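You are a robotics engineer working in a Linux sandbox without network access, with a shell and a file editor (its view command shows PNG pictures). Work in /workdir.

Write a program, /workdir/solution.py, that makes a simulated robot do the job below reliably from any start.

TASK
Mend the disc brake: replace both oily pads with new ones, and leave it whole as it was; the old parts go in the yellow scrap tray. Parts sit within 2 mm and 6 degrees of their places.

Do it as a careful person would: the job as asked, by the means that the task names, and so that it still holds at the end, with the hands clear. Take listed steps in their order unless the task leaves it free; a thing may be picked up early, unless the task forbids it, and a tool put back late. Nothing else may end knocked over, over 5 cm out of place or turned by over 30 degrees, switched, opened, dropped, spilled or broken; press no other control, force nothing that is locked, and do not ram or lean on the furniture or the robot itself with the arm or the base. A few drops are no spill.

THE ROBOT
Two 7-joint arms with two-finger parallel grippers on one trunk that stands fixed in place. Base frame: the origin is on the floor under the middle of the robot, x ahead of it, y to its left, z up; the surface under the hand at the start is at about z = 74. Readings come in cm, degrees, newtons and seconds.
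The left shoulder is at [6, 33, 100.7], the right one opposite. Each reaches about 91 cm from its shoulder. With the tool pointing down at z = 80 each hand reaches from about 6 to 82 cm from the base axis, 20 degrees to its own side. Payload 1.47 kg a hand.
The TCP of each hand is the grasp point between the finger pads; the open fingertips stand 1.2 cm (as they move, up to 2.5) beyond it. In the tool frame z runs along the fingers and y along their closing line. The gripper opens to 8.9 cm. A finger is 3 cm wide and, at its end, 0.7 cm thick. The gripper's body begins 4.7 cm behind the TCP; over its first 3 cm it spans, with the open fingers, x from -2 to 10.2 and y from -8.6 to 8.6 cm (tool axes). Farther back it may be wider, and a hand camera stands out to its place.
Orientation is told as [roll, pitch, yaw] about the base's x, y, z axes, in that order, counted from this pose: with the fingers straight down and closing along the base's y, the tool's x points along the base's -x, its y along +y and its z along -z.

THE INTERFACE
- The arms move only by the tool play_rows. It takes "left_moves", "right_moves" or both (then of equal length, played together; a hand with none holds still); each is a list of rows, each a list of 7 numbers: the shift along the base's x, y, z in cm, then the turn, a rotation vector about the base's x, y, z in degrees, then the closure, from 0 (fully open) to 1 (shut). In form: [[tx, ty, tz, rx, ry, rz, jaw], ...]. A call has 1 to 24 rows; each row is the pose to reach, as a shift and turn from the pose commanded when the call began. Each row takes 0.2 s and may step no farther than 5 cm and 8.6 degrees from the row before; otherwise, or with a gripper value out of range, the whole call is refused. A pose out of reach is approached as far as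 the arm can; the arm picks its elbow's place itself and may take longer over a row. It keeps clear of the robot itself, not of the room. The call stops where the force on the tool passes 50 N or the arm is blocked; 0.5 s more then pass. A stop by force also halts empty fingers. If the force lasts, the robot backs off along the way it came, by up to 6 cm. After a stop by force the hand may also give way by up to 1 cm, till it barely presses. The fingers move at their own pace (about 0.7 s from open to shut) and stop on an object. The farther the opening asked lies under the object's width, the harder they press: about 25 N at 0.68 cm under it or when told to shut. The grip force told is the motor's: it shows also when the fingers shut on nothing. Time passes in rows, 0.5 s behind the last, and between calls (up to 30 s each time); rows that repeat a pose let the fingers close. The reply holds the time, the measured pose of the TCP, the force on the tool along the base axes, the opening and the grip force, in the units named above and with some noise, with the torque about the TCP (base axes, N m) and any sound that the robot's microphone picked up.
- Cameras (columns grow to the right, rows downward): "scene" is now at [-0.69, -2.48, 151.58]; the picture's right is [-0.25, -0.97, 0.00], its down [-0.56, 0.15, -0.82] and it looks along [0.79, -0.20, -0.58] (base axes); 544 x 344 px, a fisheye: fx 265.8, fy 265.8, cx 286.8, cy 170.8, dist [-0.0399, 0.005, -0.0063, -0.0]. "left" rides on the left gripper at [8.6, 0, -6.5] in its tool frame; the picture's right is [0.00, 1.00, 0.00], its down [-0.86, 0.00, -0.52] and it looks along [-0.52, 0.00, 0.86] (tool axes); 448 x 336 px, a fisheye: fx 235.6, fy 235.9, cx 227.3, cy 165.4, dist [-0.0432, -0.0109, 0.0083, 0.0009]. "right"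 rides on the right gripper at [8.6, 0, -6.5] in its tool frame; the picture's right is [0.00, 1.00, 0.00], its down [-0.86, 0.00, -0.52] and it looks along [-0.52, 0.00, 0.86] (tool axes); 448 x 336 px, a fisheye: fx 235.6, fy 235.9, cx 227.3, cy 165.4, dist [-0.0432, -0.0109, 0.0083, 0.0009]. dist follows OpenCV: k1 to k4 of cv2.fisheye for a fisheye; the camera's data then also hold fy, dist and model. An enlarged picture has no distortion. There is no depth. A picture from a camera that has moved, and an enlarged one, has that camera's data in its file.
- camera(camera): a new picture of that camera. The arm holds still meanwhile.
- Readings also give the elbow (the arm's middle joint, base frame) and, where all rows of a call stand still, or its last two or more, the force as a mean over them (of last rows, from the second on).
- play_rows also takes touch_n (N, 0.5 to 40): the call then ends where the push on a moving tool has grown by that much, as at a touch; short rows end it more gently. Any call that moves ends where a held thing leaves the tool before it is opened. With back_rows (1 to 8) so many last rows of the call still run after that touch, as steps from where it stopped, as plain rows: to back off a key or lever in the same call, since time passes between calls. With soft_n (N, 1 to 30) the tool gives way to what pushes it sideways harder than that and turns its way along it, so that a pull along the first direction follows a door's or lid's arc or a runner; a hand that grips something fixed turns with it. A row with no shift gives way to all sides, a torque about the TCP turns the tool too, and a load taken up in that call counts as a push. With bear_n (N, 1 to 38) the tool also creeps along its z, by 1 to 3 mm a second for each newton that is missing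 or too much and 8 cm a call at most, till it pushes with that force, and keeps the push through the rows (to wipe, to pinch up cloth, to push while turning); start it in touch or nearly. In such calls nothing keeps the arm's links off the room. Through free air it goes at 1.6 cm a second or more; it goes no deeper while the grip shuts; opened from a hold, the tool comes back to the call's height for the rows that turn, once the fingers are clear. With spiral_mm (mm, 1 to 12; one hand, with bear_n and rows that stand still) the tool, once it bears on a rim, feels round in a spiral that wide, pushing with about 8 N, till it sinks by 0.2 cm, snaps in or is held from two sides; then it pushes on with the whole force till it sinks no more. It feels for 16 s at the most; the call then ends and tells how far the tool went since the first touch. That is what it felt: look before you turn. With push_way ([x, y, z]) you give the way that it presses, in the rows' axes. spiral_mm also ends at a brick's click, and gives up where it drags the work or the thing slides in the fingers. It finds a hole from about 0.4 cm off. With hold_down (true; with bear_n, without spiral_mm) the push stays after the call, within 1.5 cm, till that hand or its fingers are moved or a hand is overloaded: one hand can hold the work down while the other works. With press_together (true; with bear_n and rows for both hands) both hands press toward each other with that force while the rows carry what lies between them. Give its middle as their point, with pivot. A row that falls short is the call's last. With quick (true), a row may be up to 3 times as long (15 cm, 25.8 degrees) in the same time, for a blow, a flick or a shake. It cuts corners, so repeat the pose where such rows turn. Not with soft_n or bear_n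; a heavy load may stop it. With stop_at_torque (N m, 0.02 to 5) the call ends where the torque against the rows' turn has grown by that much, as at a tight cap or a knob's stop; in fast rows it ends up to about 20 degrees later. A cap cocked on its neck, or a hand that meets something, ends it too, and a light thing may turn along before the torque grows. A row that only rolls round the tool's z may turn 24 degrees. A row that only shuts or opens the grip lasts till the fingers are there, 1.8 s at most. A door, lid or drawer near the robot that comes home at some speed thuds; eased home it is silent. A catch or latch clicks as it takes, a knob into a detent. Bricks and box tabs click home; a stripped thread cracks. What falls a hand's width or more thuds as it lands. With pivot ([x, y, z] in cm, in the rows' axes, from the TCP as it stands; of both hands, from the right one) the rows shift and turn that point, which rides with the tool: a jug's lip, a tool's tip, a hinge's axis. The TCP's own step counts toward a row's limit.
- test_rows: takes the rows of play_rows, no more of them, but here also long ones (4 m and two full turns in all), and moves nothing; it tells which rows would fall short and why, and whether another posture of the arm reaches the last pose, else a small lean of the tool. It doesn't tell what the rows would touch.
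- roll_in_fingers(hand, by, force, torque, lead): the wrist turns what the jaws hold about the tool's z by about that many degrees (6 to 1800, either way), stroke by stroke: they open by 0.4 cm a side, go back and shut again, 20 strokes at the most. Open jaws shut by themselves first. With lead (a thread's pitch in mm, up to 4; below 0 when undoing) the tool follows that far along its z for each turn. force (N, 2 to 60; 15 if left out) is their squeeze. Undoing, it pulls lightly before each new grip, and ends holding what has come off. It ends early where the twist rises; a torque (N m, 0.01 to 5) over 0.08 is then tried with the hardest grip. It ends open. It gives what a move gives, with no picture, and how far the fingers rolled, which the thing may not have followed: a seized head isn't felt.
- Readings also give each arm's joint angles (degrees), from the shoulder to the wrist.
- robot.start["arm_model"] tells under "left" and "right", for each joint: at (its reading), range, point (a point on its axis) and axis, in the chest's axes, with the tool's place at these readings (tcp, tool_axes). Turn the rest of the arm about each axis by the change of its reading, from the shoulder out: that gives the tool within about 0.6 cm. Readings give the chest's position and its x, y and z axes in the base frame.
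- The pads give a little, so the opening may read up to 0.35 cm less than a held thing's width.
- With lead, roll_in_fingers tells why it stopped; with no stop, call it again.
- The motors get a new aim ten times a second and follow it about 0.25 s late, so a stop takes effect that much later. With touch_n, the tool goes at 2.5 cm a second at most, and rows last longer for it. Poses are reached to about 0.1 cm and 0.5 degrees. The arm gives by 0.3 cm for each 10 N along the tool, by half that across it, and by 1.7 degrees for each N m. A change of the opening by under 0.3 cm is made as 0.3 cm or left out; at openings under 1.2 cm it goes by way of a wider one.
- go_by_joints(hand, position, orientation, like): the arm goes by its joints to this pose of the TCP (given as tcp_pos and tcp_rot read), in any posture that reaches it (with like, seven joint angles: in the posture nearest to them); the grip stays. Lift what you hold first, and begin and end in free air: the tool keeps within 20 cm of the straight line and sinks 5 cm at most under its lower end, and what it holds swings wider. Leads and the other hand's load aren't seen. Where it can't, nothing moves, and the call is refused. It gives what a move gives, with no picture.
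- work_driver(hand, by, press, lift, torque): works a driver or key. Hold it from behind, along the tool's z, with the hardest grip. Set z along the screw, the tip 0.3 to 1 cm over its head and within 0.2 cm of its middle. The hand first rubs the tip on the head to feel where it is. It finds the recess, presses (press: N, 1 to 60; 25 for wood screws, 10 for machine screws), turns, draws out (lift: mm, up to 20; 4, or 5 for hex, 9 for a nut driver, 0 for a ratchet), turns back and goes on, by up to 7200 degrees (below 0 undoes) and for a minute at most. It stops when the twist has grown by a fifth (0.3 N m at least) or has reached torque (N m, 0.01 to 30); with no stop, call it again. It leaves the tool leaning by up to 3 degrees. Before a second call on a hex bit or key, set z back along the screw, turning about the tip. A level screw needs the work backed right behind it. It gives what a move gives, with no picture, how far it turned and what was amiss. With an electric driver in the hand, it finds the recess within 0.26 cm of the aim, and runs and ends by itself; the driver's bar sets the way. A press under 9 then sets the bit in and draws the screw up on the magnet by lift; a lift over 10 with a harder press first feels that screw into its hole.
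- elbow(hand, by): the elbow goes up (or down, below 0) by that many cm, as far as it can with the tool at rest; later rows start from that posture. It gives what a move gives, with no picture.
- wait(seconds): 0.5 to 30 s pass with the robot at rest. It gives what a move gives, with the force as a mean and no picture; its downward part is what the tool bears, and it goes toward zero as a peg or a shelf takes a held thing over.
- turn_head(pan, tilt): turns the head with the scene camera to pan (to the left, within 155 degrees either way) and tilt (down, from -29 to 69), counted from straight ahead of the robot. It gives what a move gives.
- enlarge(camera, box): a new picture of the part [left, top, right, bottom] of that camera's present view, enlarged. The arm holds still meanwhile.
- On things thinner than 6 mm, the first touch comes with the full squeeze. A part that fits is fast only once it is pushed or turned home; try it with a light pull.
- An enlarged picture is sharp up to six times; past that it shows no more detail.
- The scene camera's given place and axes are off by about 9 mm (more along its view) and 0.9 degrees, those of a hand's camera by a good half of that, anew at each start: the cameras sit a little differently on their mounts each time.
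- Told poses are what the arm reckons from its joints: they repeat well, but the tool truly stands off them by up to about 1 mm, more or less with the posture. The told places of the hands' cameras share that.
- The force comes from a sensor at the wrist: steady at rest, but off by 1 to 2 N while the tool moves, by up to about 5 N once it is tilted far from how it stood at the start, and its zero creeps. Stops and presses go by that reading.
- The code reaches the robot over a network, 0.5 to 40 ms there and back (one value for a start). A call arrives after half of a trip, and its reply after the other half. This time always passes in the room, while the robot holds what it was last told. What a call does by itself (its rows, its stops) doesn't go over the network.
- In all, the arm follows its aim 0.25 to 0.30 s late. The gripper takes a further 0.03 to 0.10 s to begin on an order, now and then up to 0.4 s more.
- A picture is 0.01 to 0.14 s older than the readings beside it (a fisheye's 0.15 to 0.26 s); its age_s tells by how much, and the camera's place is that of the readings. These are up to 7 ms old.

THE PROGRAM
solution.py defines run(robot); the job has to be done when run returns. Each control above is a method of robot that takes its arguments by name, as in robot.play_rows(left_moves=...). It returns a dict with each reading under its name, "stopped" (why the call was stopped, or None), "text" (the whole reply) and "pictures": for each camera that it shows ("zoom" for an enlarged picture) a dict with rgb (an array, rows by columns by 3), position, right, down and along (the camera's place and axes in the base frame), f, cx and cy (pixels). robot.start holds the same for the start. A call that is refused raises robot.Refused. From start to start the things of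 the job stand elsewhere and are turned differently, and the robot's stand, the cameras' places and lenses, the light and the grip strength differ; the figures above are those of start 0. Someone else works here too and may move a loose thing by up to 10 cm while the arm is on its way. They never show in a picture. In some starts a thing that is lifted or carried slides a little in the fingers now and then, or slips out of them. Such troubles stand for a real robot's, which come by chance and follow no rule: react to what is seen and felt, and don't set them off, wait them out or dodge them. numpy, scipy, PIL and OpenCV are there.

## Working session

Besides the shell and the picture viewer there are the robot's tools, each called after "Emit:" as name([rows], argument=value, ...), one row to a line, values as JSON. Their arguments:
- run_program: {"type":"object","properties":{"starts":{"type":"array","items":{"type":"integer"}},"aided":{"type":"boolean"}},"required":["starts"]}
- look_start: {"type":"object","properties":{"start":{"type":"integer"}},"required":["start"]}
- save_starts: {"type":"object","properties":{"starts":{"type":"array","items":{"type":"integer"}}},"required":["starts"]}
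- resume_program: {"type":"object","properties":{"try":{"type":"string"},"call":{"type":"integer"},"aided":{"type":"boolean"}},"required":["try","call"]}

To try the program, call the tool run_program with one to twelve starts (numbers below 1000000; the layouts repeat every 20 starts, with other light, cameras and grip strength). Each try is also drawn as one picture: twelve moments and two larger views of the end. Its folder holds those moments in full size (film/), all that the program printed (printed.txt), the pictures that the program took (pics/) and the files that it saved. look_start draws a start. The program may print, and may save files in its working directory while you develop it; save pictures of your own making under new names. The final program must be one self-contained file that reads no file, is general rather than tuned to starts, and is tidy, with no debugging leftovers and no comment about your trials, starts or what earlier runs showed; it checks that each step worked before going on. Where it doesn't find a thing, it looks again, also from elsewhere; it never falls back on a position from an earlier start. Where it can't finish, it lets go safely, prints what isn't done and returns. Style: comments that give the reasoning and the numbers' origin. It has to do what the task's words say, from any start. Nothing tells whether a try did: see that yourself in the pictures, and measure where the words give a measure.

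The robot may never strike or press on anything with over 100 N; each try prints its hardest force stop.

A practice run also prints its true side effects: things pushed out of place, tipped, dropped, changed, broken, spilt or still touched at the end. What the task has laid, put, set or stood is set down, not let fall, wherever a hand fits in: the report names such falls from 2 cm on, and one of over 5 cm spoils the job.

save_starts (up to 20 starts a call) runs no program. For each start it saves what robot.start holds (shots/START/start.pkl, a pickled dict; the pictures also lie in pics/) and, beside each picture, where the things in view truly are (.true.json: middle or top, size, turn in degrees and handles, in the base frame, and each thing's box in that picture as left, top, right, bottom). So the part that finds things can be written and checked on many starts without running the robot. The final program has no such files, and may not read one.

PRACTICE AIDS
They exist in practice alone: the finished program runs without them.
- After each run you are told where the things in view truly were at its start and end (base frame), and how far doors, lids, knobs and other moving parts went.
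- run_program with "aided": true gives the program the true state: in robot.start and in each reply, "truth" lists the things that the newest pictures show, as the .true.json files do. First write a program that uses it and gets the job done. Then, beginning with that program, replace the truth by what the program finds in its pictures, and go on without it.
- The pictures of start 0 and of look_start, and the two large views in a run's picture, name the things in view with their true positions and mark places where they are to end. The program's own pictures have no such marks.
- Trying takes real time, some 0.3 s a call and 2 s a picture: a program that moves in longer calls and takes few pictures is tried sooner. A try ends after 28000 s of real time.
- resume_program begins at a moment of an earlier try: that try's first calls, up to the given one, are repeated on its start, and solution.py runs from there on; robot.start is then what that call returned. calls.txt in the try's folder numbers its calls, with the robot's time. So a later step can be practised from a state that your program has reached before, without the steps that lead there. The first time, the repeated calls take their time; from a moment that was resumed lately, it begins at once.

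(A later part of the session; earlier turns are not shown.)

Emit:
run_program(starts=[200,201,202,203,204,205,206,207,208,209,210,211])

```text
start 200: the program ran to its end; ended at 393 s after 373 calls; force stops 0; side effects: none; picture: runs/036_start200/film.png
truly, at the start (base frame, cm): new silver pad middle [45.5, 19.0, 77.3], turned -90.0 degrees; new silver pad middle [45.5, 13.0, 77.3], turned 90.0 degrees; pad pin middle [45.5, 1.7, 82.3], turned 0.0 degrees; oily pad middle [45.5, 2.5, 81.9], turned -90.0 degrees; oily pad middle [45.5, 1.5, 81.9], turned 90.0 degrees; scrap tray top [44.5, -14.5, 75.3], turned -90.0 degrees; yellow scrap tray middle [44.5, -14.5, 75.9], turned -90.0 degrees; brake caliper middle [45.5, 2.0, 78.8], turned -90.0 degrees; brake board middle [43.5, 2.0, 75.1], turned -90.0 degrees; brake leaflet middle [68.6, 2.9, 87.3], turned -89.0 degrees; green lead middle [58.7, -41.0, 74.3]; green plug middle [70.2, -38.0, 74.6], turned -90.0 degrees
truly, at the end (base frame, cm): new silver pad middle [45.6, 1.9, 81.9], turned -92.0 degrees; new silver pad middle [45.5, 1.0, 81.9], turned 87.0 degrees; pad pin middle [45.5, 1.1, 82.3], turned -3.0 degrees; oily pad middle [44.6, -12.1, 75.6], turned -88.0 degrees; oily pad middle [44.7, -17.1, 75.6], turned -90.0 degrees; scrap tray top [44.6, -14.5, 75.3], turned -90.0 degrees; brake caliper middle [45.5, 1.5, 78.8], turned -93.0 degrees; brake board middle [43.6, 2.0, 75.1], turned -90.0 degrees; yellow scrap tray middle [44.6, -14.5, 75.9], turned -90.0 degrees; brake leaflet middle [68.6, 2.9, 87.3], turned -89.0 degrees

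start 201: the program ran to its end; ended at 387 s after 373 calls; force stops 0; side effects: none; picture: runs/036_start201/film.png
truly, at the start (base frame, cm): new silver pad middle [50.5, 24.0, 77.3], turned -90.0 degrees; new silver pad middle [50.5, 18.0, 77.3], turned 90.0 degrees; pad pin middle [50.5, 6.6, 82.3], turned 0.0 degrees; oily pad middle [50.5, 7.5, 81.9], turned -90.0 degrees; oily pad middle [50.5, 6.5, 81.9], turned 90.0 degrees; scrap tray top [49.5, -9.5, 75.3], turned -90.0 degrees; yellow scrap tray middle [49.5, -9.5, 75.9], turned -90.0 degrees; brake caliper middle [50.5, 7.0, 78.8], turned -90.0 degrees; brake board middle [48.5, 7.0, 75.1], turned -90.0 degrees
truly, at the end (base frame, cm): new silver pad middle [50.7, 7.2, 81.9], turned -90.0 degrees; new silver pad middle [50.7, 6.2, 81.9], turned 90.0 degrees; pad pin middle [50.7, 6.3, 82.3], turned 0.0 degrees; oily pad middle [49.7, -7.3, 75.6], turned -91.0 degrees; oily pad middle [49.8, -12.2, 75.6], turned -90.0 degrees; scrap tray top [49.6, -9.5, 75.3], turned -90.0 degrees; brake caliper middle [50.7, 6.7, 78.8], turned -90.0 degrees; brake board middle [48.6, 7.0, 75.1], turned -90.0 degrees; yellow scrap tray middle [49.6, -9.5, 75.9], turned -90.0 degrees; brake leaflet middle [75.5, 10.7, 87.3], turned -97.0 degrees

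start 202: the program ran to its end; ended at 389 s after 366 calls; force stops 0; side effects: none; picture: runs/036_start202/film.png
truly, at the start (base frame, cm): new silver pad middle [45.5, 19.0, 77.3], turned -90.0 degrees; new silver pad middle [45.5, 13.0, 77.3], turned 90.0 degrees; pad pin middle [45.5, 1.7, 82.3], turned 0.0 degrees; oily pad middle [45.5, 2.5, 81.9], turned -90.0 degrees; oily pad middle [45.5, 1.5, 81.9], turned 90.0 degrees; scrap tray top [44.5, -14.5, 75.3], turned -90.0 degrees; yellow scrap tray middle [44.5, -14.5, 75.9], turned -90.0 degrees; brake caliper middle [45.5, 2.0, 78.8], turned -90.0 degrees; brake board middle [43.5, 2.0, 75.1], turned -90.0 degrees; brake leaflet middle [68.6, 7.4, 87.3], turned -88.0 degrees; green lead middle [58.7, -41.0, 74.3]; green plug middle [70.2, -38.0, 74.6], turned -90.0 degrees
truly, at the end (base frame, cm): new silver pad middle [45.7, 2.2, 81.9], turned -90.0 degrees; new silver pad middle [45.7, 1.2, 81.9], turned 90.0 degrees; pad pin middle [45.7, 1.4, 82.3], turned 0.0 degrees; oily pad middle [44.6, -12.4, 75.8], turned 90.0 degrees; oily pad middle [44.7, -17.1, 75.6], turned -90.0 degrees; scrap tray top [44.6, -14.5, 75.3], turned -90.0 degrees; brake caliper middle [45.7, 1.7, 78.8], turned -90.0 degrees; brake board middle [43.6, 2.0, 75.1], turned -90.0 degrees; yellow scrap tray middle [44.6, -14.5, 75.9], turned -90.0 degrees; brake leaflet middle [68.6, 7.4, 87.3], turned -88.0 degrees

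start 203: the program ran to its end; ended at 389 s after 378 calls; force stops 0; side effects: none; picture: runs/036_start203/film.png
truly, at the start (base frame, cm): new silver pad middle [50.5, 19.0, 77.3], turned -90.0 degrees; new silver pad middle [50.5, 13.0, 77.3], turned 90.0 degrees; pad pin middle [50.5, 1.6, 82.3], turned 0.0 degrees; oily pad middle [50.5, 2.5, 81.9], turned -90.0 degrees; oily pad middle [50.5, 1.5, 81.9], turned 90.0 degrees; scrap tray top [49.5, -14.5, 75.3], turned -90.0 degrees; yellow scrap tray middle [49.5, -14.5, 75.9], turned -90.0 degrees; brake caliper middle [50.5, 2.0, 78.8], turned -90.0 degrees; brake board middle [48.5, 2.0, 75.1], turned -90.0 degrees; brake leaflet middle [74.8, 4.6, 87.3], turned -83.0 degrees
truly, at the end (base frame, cm): new silver pad middle [50.7, 2.3, 81.9], turned -90.0 degrees; new silver pad middle [50.7, 1.3, 81.9], turned 91.0 degrees; pad pin middle [50.6, 1.4, 82.3], turned 0.0 degrees; oily pad middle [49.6, -12.4, 75.6], turned -90.0 degrees; oily pad middle [49.5, -17.3, 75.6], turned -90.0 degrees; scrap tray top [49.6, -14.5, 75.3], turned -90.0 degrees; brake caliper middle [50.7, 1.8, 78.8], turned -90.0 degrees; brake board middle [48.6, 2.0, 75.1], turned -90.0 degrees; yellow scrap tray middle [49.6, -14.5, 75.9], turned -90.0 degrees; brake leaflet middle [74.8, 4.6, 87.3], turned -83.0 degrees

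start 204: the program ran to its end; ended at 397 s after 367 calls; force stops 0; side effects: none; picture: runs/036_start204/film.png
truly, at the start (base frame, cm): new silver pad middle [50.5, 29.0, 77.3], turned -90.0 degrees; new silver pad middle [50.5, 23.0, 77.3], turned 90.0 degrees; pad pin middle [50.5, 11.7, 82.3], turned 0.0 degrees; oily pad middle [50.5, 12.5, 81.9], turned -90.0 degrees; oily pad middle [50.5, 11.5, 81.9], turned 90.0 degrees; scrap tray top [49.5, -4.5, 75.3], turned -90.0 degrees; yellow scrap tray middle [49.5, -4.5, 75.9], turned -90.0 degrees; brake caliper middle [50.5, 12.0, 78.8], turned -90.0 degrees; brake board middle [48.5, 12.0, 75.1], turned -90.0 degrees; brake leaflet middle [74.5, 10.2, 87.3], turned -99.0 degrees; green lead middle [63.7, -31.0, 74.3]; green plug middle [75.2, -28.0, 74.6], turned -90.0 degrees
truly, at the end (base frame, cm): new silver pad middle [50.7, 12.2, 81.9], turned -90.0 degrees; new silver pad middle [50.7, 11.3, 81.9], turned 90.0 degrees; pad pin middle [50.7, 11.4, 82.3], turned 0.0 degrees; oily pad middle [49.7, -2.2, 75.6], turned -90.0 degrees; oily pad middle [49.8, -7.3, 75.6], turned -90.0 degrees; scrap tray top [49.6, -4.5, 75.3], turned -90.0 degrees; brake caliper middle [50.7, 11.8, 78.8], turned -90.0 degrees; brake board middle [48.6, 12.0, 75.1], turned -90.0 degrees; yellow scrap tray middle [49.6, -4.5, 75.9], turned -90.0 degrees; brake leaflet middle [74.5, 10.2, 87.3], turned -99.0 degrees

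start 205: the program ran to its end; ended at 394 s after 371 calls; force stops 0; side effects: none; picture: runs/036_start205/film.png
truly, at the start (base frame, cm): new silver pad middle [45.5, 19.0, 77.3], turned -90.0 degrees; new silver pad middle [45.5, 13.0, 77.3], turned 90.0 degrees; pad pin middle [45.5, 1.7, 82.3], turned 0.0 degrees; oily pad middle [45.5, 2.5, 81.9], turned -90.0 degrees; oily pad middle [45.5, 1.5, 81.9], turned 90.0 degrees; scrap tray top [44.5, -14.5, 75.3], turned -90.0 degrees; yellow scrap tray middle [44.5, -14.5, 75.9], turned -90.0 degrees; brake caliper middle [45.5, 2.0, 78.8], turned -90.0 degrees; brake board middle [43.5, 2.0, 75.1], turned -90.0 degrees; brake leaflet middle [68.6, 4.9, 87.3], turned -87.0 degrees
truly, at the end (base frame, cm): new silver pad middle [45.7, 1.9, 81.9], turned -92.0 degrees; new silver pad middle [45.6, 0.9, 81.9], turned 88.0 degrees; pad pin middle [45.6, 1.1, 82.3], turned -2.0 degrees; oily pad middle [44.7, -11.8, 75.6], turned -90.0 degrees; oily pad middle [44.5, -17.2, 75.6], turned -89.0 degrees; scrap tray top [44.6, -14.5, 75.3], turned -90.0 degrees; brake caliper middle [45.6, 1.4, 78.8], turned -92.0 degrees; brake board middle [43.6, 2.0, 75.1], turned -90.0 degrees; yellow scrap tray middle [44.6, -14.5, 75.9], turned -90.0 degrees; brake leaflet middle [68.6, 4.9, 87.3], turned -87.0 degrees

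start 206: the program ran to its end; ended at 387 s after 374 calls; force stops 0; side effects: none; picture: runs/036_start206/film.png
truly, at the start (base frame, cm): new silver pad middle [45.5, 19.0, 77.3], turned -90.0 degrees; new silver pad middle [45.5, 13.0, 77.3], turned 90.0 degrees; pad pin middle [45.5, 1.7, 82.3], turned 0.0 degrees; oily pad middle [45.5, 2.5, 81.9], turned -90.0 degrees; oily pad middle [45.5, 1.5, 81.9], turned 90.0 degrees; scrap tray top [44.5, -14.5, 75.3], turned -90.0 degrees; yellow scrap tray middle [44.5, -14.5, 75.9], turned -90.0 degrees; brake caliper middle [45.5, 2.0, 78.8], turned -90.0 degrees; brake board middle [43.5, 2.0, 75.1], turned -90.0 degrees; brake leaflet middle [67.8, 9.0, 87.3], turned -84.0 degrees
truly, at the end (base frame, cm): new silver pad middle [45.6, 2.3, 81.9], turned -90.0 degrees; new silver pad middle [45.6, 1.3, 81.9], turned 90.0 degrees; pad pin middle [45.6, 1.5, 82.3], turned 0.0 degrees; oily pad middle [44.6, -12.2, 75.7], turned 91.0 degrees; oily pad middle [44.6, -17.0, 75.6], turned -89.0 degrees; scrap tray top [44.6, -14.5, 75.3], turned -90.0 degrees; brake caliper middle [45.6, 1.8, 78.8], turned -90.0 degrees; brake board middle [43.5, 2.0, 75.1], turned -90.0 degrees; yellow scrap tray middle [44.6, -14.5, 75.9], turned -90.0 degrees; brake leaflet middle [67.8, 9.0, 87.3], turned -84.0 degrees

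start 207: the program ran to its end; ended at 488 s after 474 calls; force stops 0; side effects: none; picture: runs/036_start207/film.png
truly, at the start (base frame, cm): new silver pad middle [45.5, 19.0, 77.3], turned -90.0 degrees; new silver pad middle [45.5, 13.0, 77.3], turned 90.0 degrees; pad pin middle [45.5, 1.6, 82.3], turned 0.0 degrees; oily pad middle [45.5, 2.5, 81.9], turned -90.0 degrees; oily pad middle [45.5, 1.5, 81.9], turned 90.0 degrees; scrap tray top [44.5, -14.5, 75.3], turned -90.0 degrees; yellow scrap tray middle [44.5, -14.5, 75.9], turned -90.0 degrees; brake caliper middle [45.5, 2.0, 78.8], turned -90.0 degrees; brake board middle [43.5, 2.0, 75.1], turned -90.0 degrees; brake leaflet middle [66.9, 4.7, 87.3], turned -87.0 degrees
truly, at the end (base frame, cm): new silver pad middle [45.6, 2.0, 81.9], turned -91.0 degrees; new silver pad middle [45.5, 1.0, 81.9], turned 89.0 degrees; pad pin middle [45.5, 1.1, 82.3], turned -2.0 degrees; oily pad middle [44.4, -12.3, 75.8], turned 89.0 degrees; oily pad middle [44.3, -17.0, 75.6], turned -91.0 degrees; scrap tray top [44.6, -14.5, 75.3], turned -90.0 degrees; brake caliper middle [45.5, 1.5, 78.8], turned -92.0 degrees; brake board middle [43.6, 2.0, 75.1], turned -90.0 degrees; brake leaflet middle [66.9, 4.7, 87.3], turned -87.0 degrees; yellow scrap tray middle [44.6, -14.5, 75.9], turned -90.0 degrees

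start 208: the program ran to its end; ended at 394 s after 372 calls; force stops 0; side effects: none; picture: runs/036_start208/film.png
truly, at the start (base frame, cm): new silver pad middle [45.5, 24.0, 77.3], turned -90.0 degrees; new silver pad middle [45.5, 18.0, 77.3], turned 90.0 degrees; pad pin middle [45.5, 6.7, 82.3], turned 0.0 degrees; oily pad middle [45.5, 7.5, 81.9], turned -90.0 degrees; oily pad middle [45.5, 6.5, 81.9], turned 90.0 degrees; scrap tray top [44.5, -9.5, 75.3], turned -90.0 degrees; yellow scrap tray middle [44.5, -9.5, 75.9], turned -90.0 degrees; brake caliper middle [45.5, 7.0, 78.8], turned -90.0 degrees; brake board middle [43.5, 7.0, 75.1], turned -90.0 degrees; brake leaflet middle [67.1, 14.3, 87.3], turned -91.0 degrees
truly, at the end (base frame, cm): new silver pad middle [45.6, 6.9, 81.9], turned -91.0 degrees; new silver pad middle [45.6, 5.9, 81.9], turned 89.0 degrees; pad pin middle [45.6, 6.1, 82.3], turned -1.0 degrees; oily pad middle [44.7, -7.2, 75.6], turned -89.0 degrees; oily pad middle [44.7, -12.3, 75.6], turned -89.0 degrees; scrap tray top [44.6, -9.5, 75.3], turned -90.0 degrees; brake caliper middle [45.6, 6.5, 78.8], turned -91.0 degrees; brake board middle [43.6, 7.0, 75.1], turned -90.0 degrees; yellow scrap tray middle [44.6, -9.5, 75.9], turned -90.0 degrees; brake leaflet middle [67.1, 14.3, 87.3], turned -91.0 degrees

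start 209: the program ran to its end; ended at 426 s after 394 calls; force stops 0; side effects: none; picture: runs/036_start209/film.png
truly, at the start (base frame, cm): new silver pad middle [45.5, 14.0, 77.3], turned -90.0 degrees; new silver pad middle [45.5, 8.0, 77.3], turned 90.0 degrees; pad pin middle [45.5, -3.3, 82.3], turned 0.0 degrees; oily pad middle [45.5, -2.5, 81.9], turned -90.0 degrees; oily pad middle [45.5, -3.5, 81.9], turned 90.0 degrees; scrap tray top [44.5, -19.5, 75.3], turned -90.0 degrees; yellow scrap tray middle [44.5, -19.5, 75.9], turned -90.0 degrees; brake caliper middle [45.5, -3.0, 78.8], turned -90.0 degrees; brake board middle [43.5, -3.0, 75.1], turned -90.0 degrees; brake leaflet middle [67.2, -0.6, 87.3], turned -92.0 degrees; green lead middle [58.7, -46.0, 74.3]
truly, at the end (base frame, cm): new silver pad middle [45.7, -2.8, 81.9], turned -90.0 degrees; new silver pad middle [45.7, -3.8, 81.9], turned 90.0 degrees; pad pin middle [45.7, -3.6, 82.3], turned 0.0 degrees; oily pad middle [44.8, -17.3, 75.6], turned -89.0 degrees; oily pad middle [44.7, -22.3, 75.6], turned -90.0 degrees; scrap tray top [44.6, -19.6, 75.3], turned -90.0 degrees; brake caliper middle [45.7, -3.3, 78.8], turned -90.0 degrees; brake board middle [43.6, -3.0, 75.1], turned -90.0 degrees; brake leaflet middle [67.2, -0.6, 87.3], turned -92.0 degrees; yellow scrap tray middle [44.6, -19.6, 75.9], turned -90.0 degrees

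start 210: the program ran to its end; ended at 379 s after 365 calls; force stops 0; side effects: none; picture: runs/036_start210/film.png
truly, at the start (base frame, cm): new silver pad middle [45.5, 19.0, 77.3], turned -90.0 degrees; new silver pad middle [45.5, 13.0, 77.3], turned 90.0 degrees; pad pin middle [45.5, 1.7, 82.3], turned 0.0 degrees; oily pad middle [45.5, 2.5, 81.9], turned -90.0 degrees; oily pad middle [45.5, 1.5, 81.9], turned 90.0 degrees; scrap tray top [44.5, -14.5, 75.3], turned -90.0 degrees; yellow scrap tray middle [44.5, -14.5, 75.9], turned -90.0 degrees; brake caliper middle [45.5, 2.0, 78.8], turned -90.0 degrees; brake board middle [43.5, 2.0, 75.1], turned -90.0 degrees; brake leaflet middle [67.1, 4.1, 87.3], turned -90.0 degrees; green lead middle [58.7, -41.0, 74.3]; green plug middle [70.2, -38.0, 74.6], turned -90.0 degrees
truly, at the end (base frame, cm): new silver pad middle [45.7, 2.1, 81.9], turned -90.0 degrees; new silver pad middle [45.7, 1.2, 81.9], turned 90.0 degrees; pad pin middle [45.6, 1.3, 82.3], turned 0.0 degrees; oily pad middle [44.7, -12.2, 75.6], turned -93.0 degrees; oily pad middle [44.6, -17.3, 75.6], turned -91.0 degrees; scrap tray top [44.6, -14.5, 75.3], turned -90.0 degrees; brake caliper middle [45.6, 1.6, 78.8], turned -90.0 degrees; brake board middle [43.6, 2.0, 75.1], turned -90.0 degrees; brake leaflet middle [67.1, 4.1, 87.3], turned -90.0 degrees; yellow scrap tray middle [44.6, -14.5, 75.9], turned -90.0 degrees

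start 211: the program ran to its end; ended at 420 s after 399 calls; force stops 0; side effects: none; picture: runs/036_start211/film.png
truly, at the start (base frame, cm): new silver pad middle [45.5, 29.0, 77.3], turned -90.0 degrees; new silver pad middle [45.5, 23.0, 77.3], turned 90.0 degrees; pad pin middle [45.5, 11.7, 82.3], turned 0.0 degrees; oily pad middle [45.5, 12.5, 81.9], turned -90.0 degrees; oily pad middle [45.5, 11.5, 81.9], turned 90.0 degrees; scrap tray top [44.5, -4.5, 75.3], turned -90.0 degrees; yellow scrap tray middle [44.5, -4.5, 75.9], turned -90.0 degrees; brake caliper middle [45.5, 12.0, 78.8], turned -90.0 degrees; brake board middle [43.5, 12.0, 75.1], turned -90.0 degrees; brake leaflet middle [68.8, 14.6, 87.3], turned -87.0 degrees
truly, at the end (base frame, cm): new silver pad middle [45.7, 12.1, 81.9], turned -91.0 degrees; new silver pad middle [45.7, 11.2, 81.9], turned 90.0 degrees; pad pin middle [45.7, 11.3, 82.3], turned -1.0 degrees; oily pad middle [44.7, -2.3, 75.6], turned -91.0 degrees; oily pad middle [44.6, -7.3, 75.6], turned -90.0 degrees; scrap tray top [44.6, -4.5, 75.3], turned -90.0 degrees; brake caliper middle [45.7, 11.6, 78.8], turned -90.0 degrees; brake board middle [43.6, 12.0, 75.1], turned -90.0 degrees; yellow scrap tray middle [44.6, -4.5, 75.9], turned -90.0 degrees; brake leaflet middle [68.8, 14.6, 87.3], turned -87.0 degrees
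```

```bash
cd /workdir; ls runs/036_start207 runs/036_start207/film; wc -c runs/036_*/printed.txt | head -3; sed -n 1,5p runs/036_start207/calls.txt | cut -c1-200; for s in 200 207 209 211; do echo == $s; grep -n -i "stop\|left the\|thud" runs/036_start$s/calls.txt | cut -c1-200; done
```

```text
runs/036_start207:
calls.txt
film
film.png
pics
printed.txt
solution.py

runs/036_start207/film:
00_0s.png
01_24s.png
02_51s.png
03_74s.png
04_97s.png
05_123s.png
06_164s.png
07_204s.png
08_252s.png
09_311s.png
10_408s.png
11_488s.png
0 runs/036_start200/printed.txt
0 runs/036_start201/printed.txt
0 runs/036_start202/printed.txt
1 1.2 s go_by_joints
2 2.2 s play_rows
3 3.4 s go_by_joints
4 4.4 s play_rows
5 5.6 s turn_head
== 200
== 207
== 209
== 211
```

View /workdir/runs/036_start207/film.png

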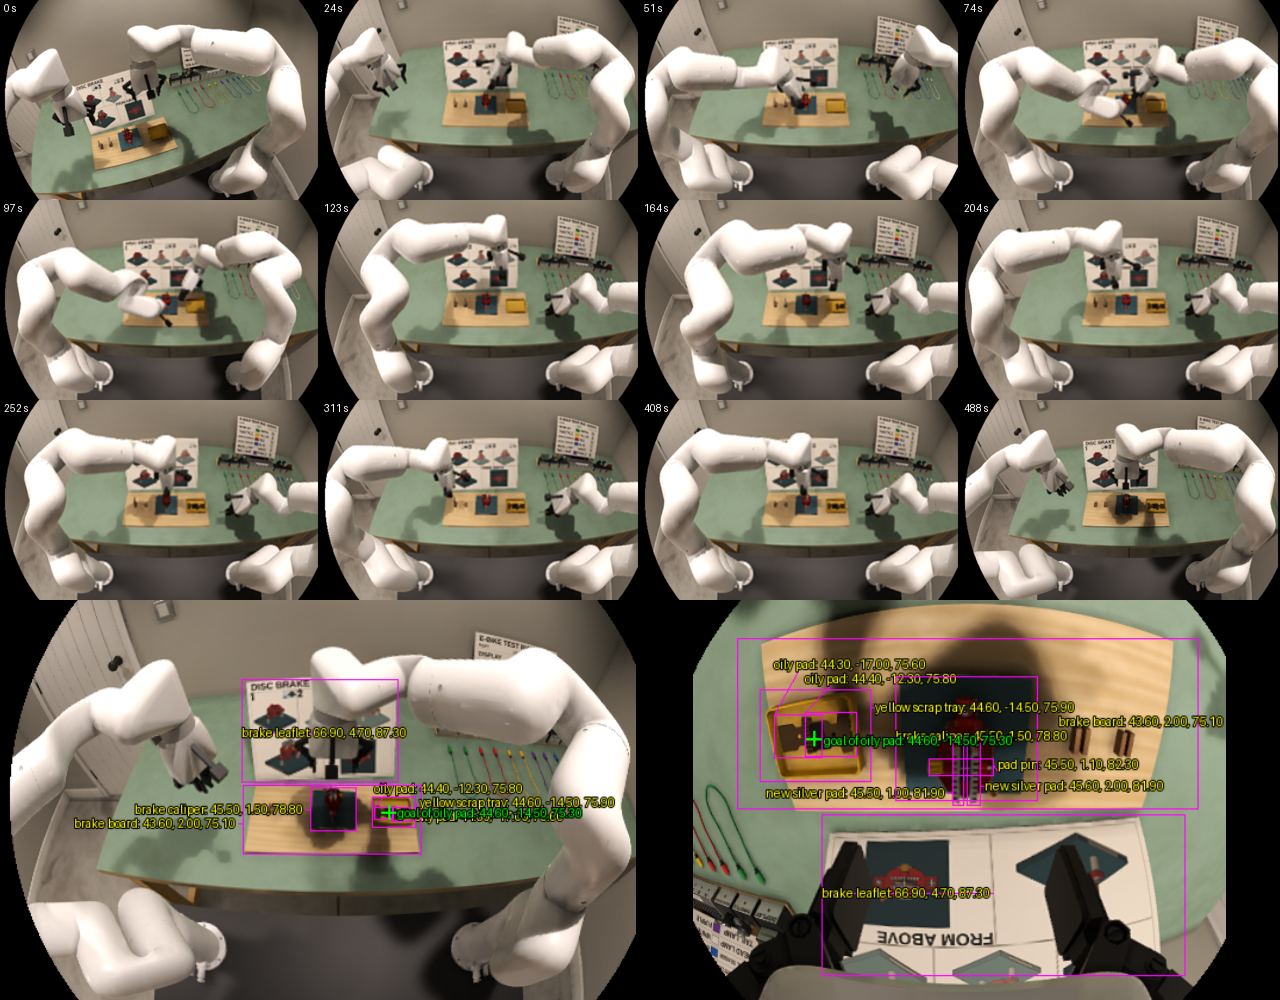

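```bash
cd /workdir; cat > dev/sheet.py <<'E'
import sys,glob,cv2,numpy as np
out,cols,size=sys.argv[1],int(sys.argv[2]),int(sys.argv[3]); ims=[]
for a in sys.argv[4:]:
    run,sl=a.split('@'); fs=sorted(glob.glob(f'/workdir/runs/{run}/pics/*zoom*.png'))
    for f in eval(f'fs[{sl}]'):
        im=cv2.resize(cv2.imread(f),(size,size),interpolation=cv2.INTER_AREA); im=(255*(im/255)**.75).astype(np.uint8)
        cv2.putText(im,run.split('start')[1]+' '+f.split('/')[-1][:3],(2,11),0,.4,(255,255,255),1); ims.append(im)
M=np.zeros((-(-len(ims)//cols)*size,cols*size,3),np.uint8)
for k,i in enumerate(ims): M[k//cols*size:k//cols*size+size,k%cols*size:k%cols*size+size]=i
cv2.imwrite(out,M)
E
ls runs/036_start207/pics | tail -4; for s in $(seq 200 211); do echo -n "$s:$(ls runs/036_start$s/pics/*.png | wc -l) "; done; python3 dev/sheet.py pics/m.png 4 320 $(for s in $(seq 200 211); do echo 036_start$s@-1:; done); python3 dev/sheet.py pics/n.png 10 150 036_start207@50:
```

```text
517_zoom.json
517_zoom.png
518_zoom.json
518_zoom.png
200:93 201:95 202:91 203:94 204:90 205:93 206:94 207:116 208:93 209:98 210:91 211:97 
```

View /workdir/pics/m.png

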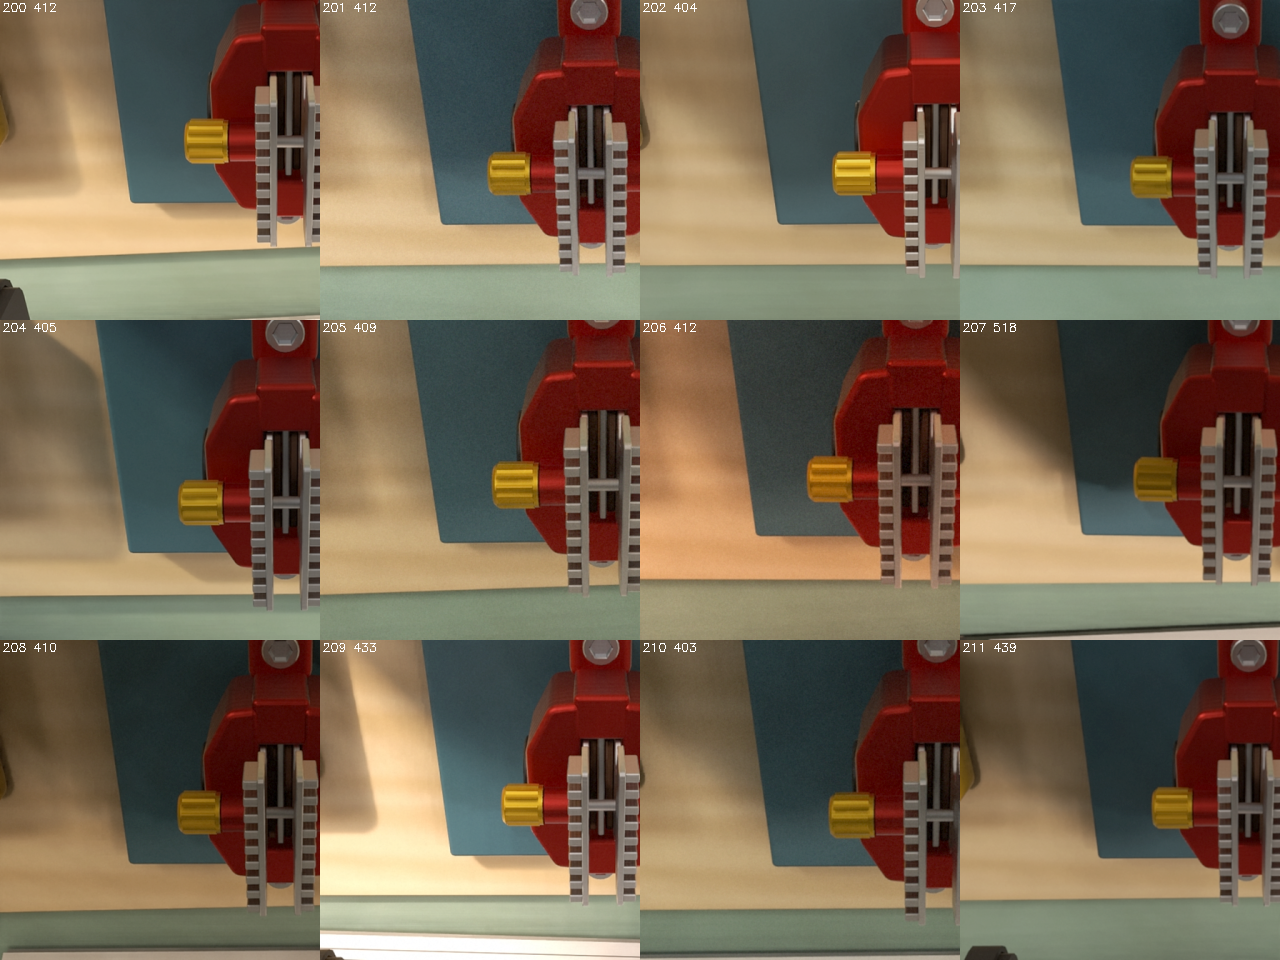

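View /workdir/pics/n.png

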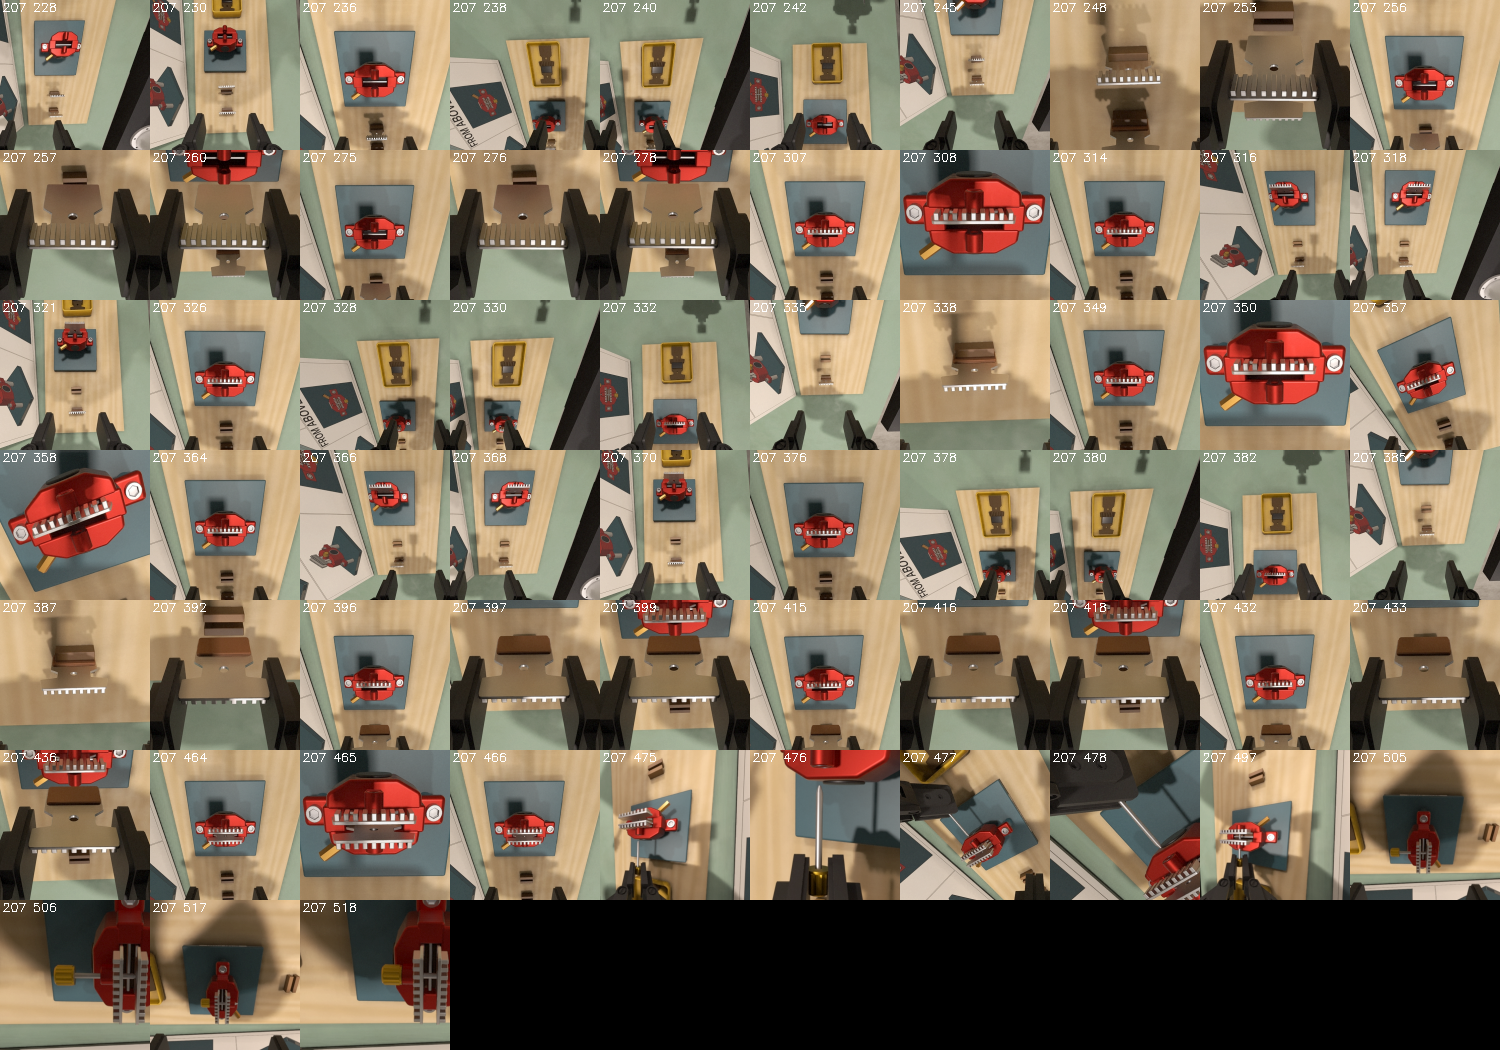

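```bash
cd /workdir; python3 dev/sheet.py pics/n.png 12 125 036_start209@16: ; python3 dev/sheet.py pics/o.png 12 125 036_start211@16:
```

```text
(no output)
```

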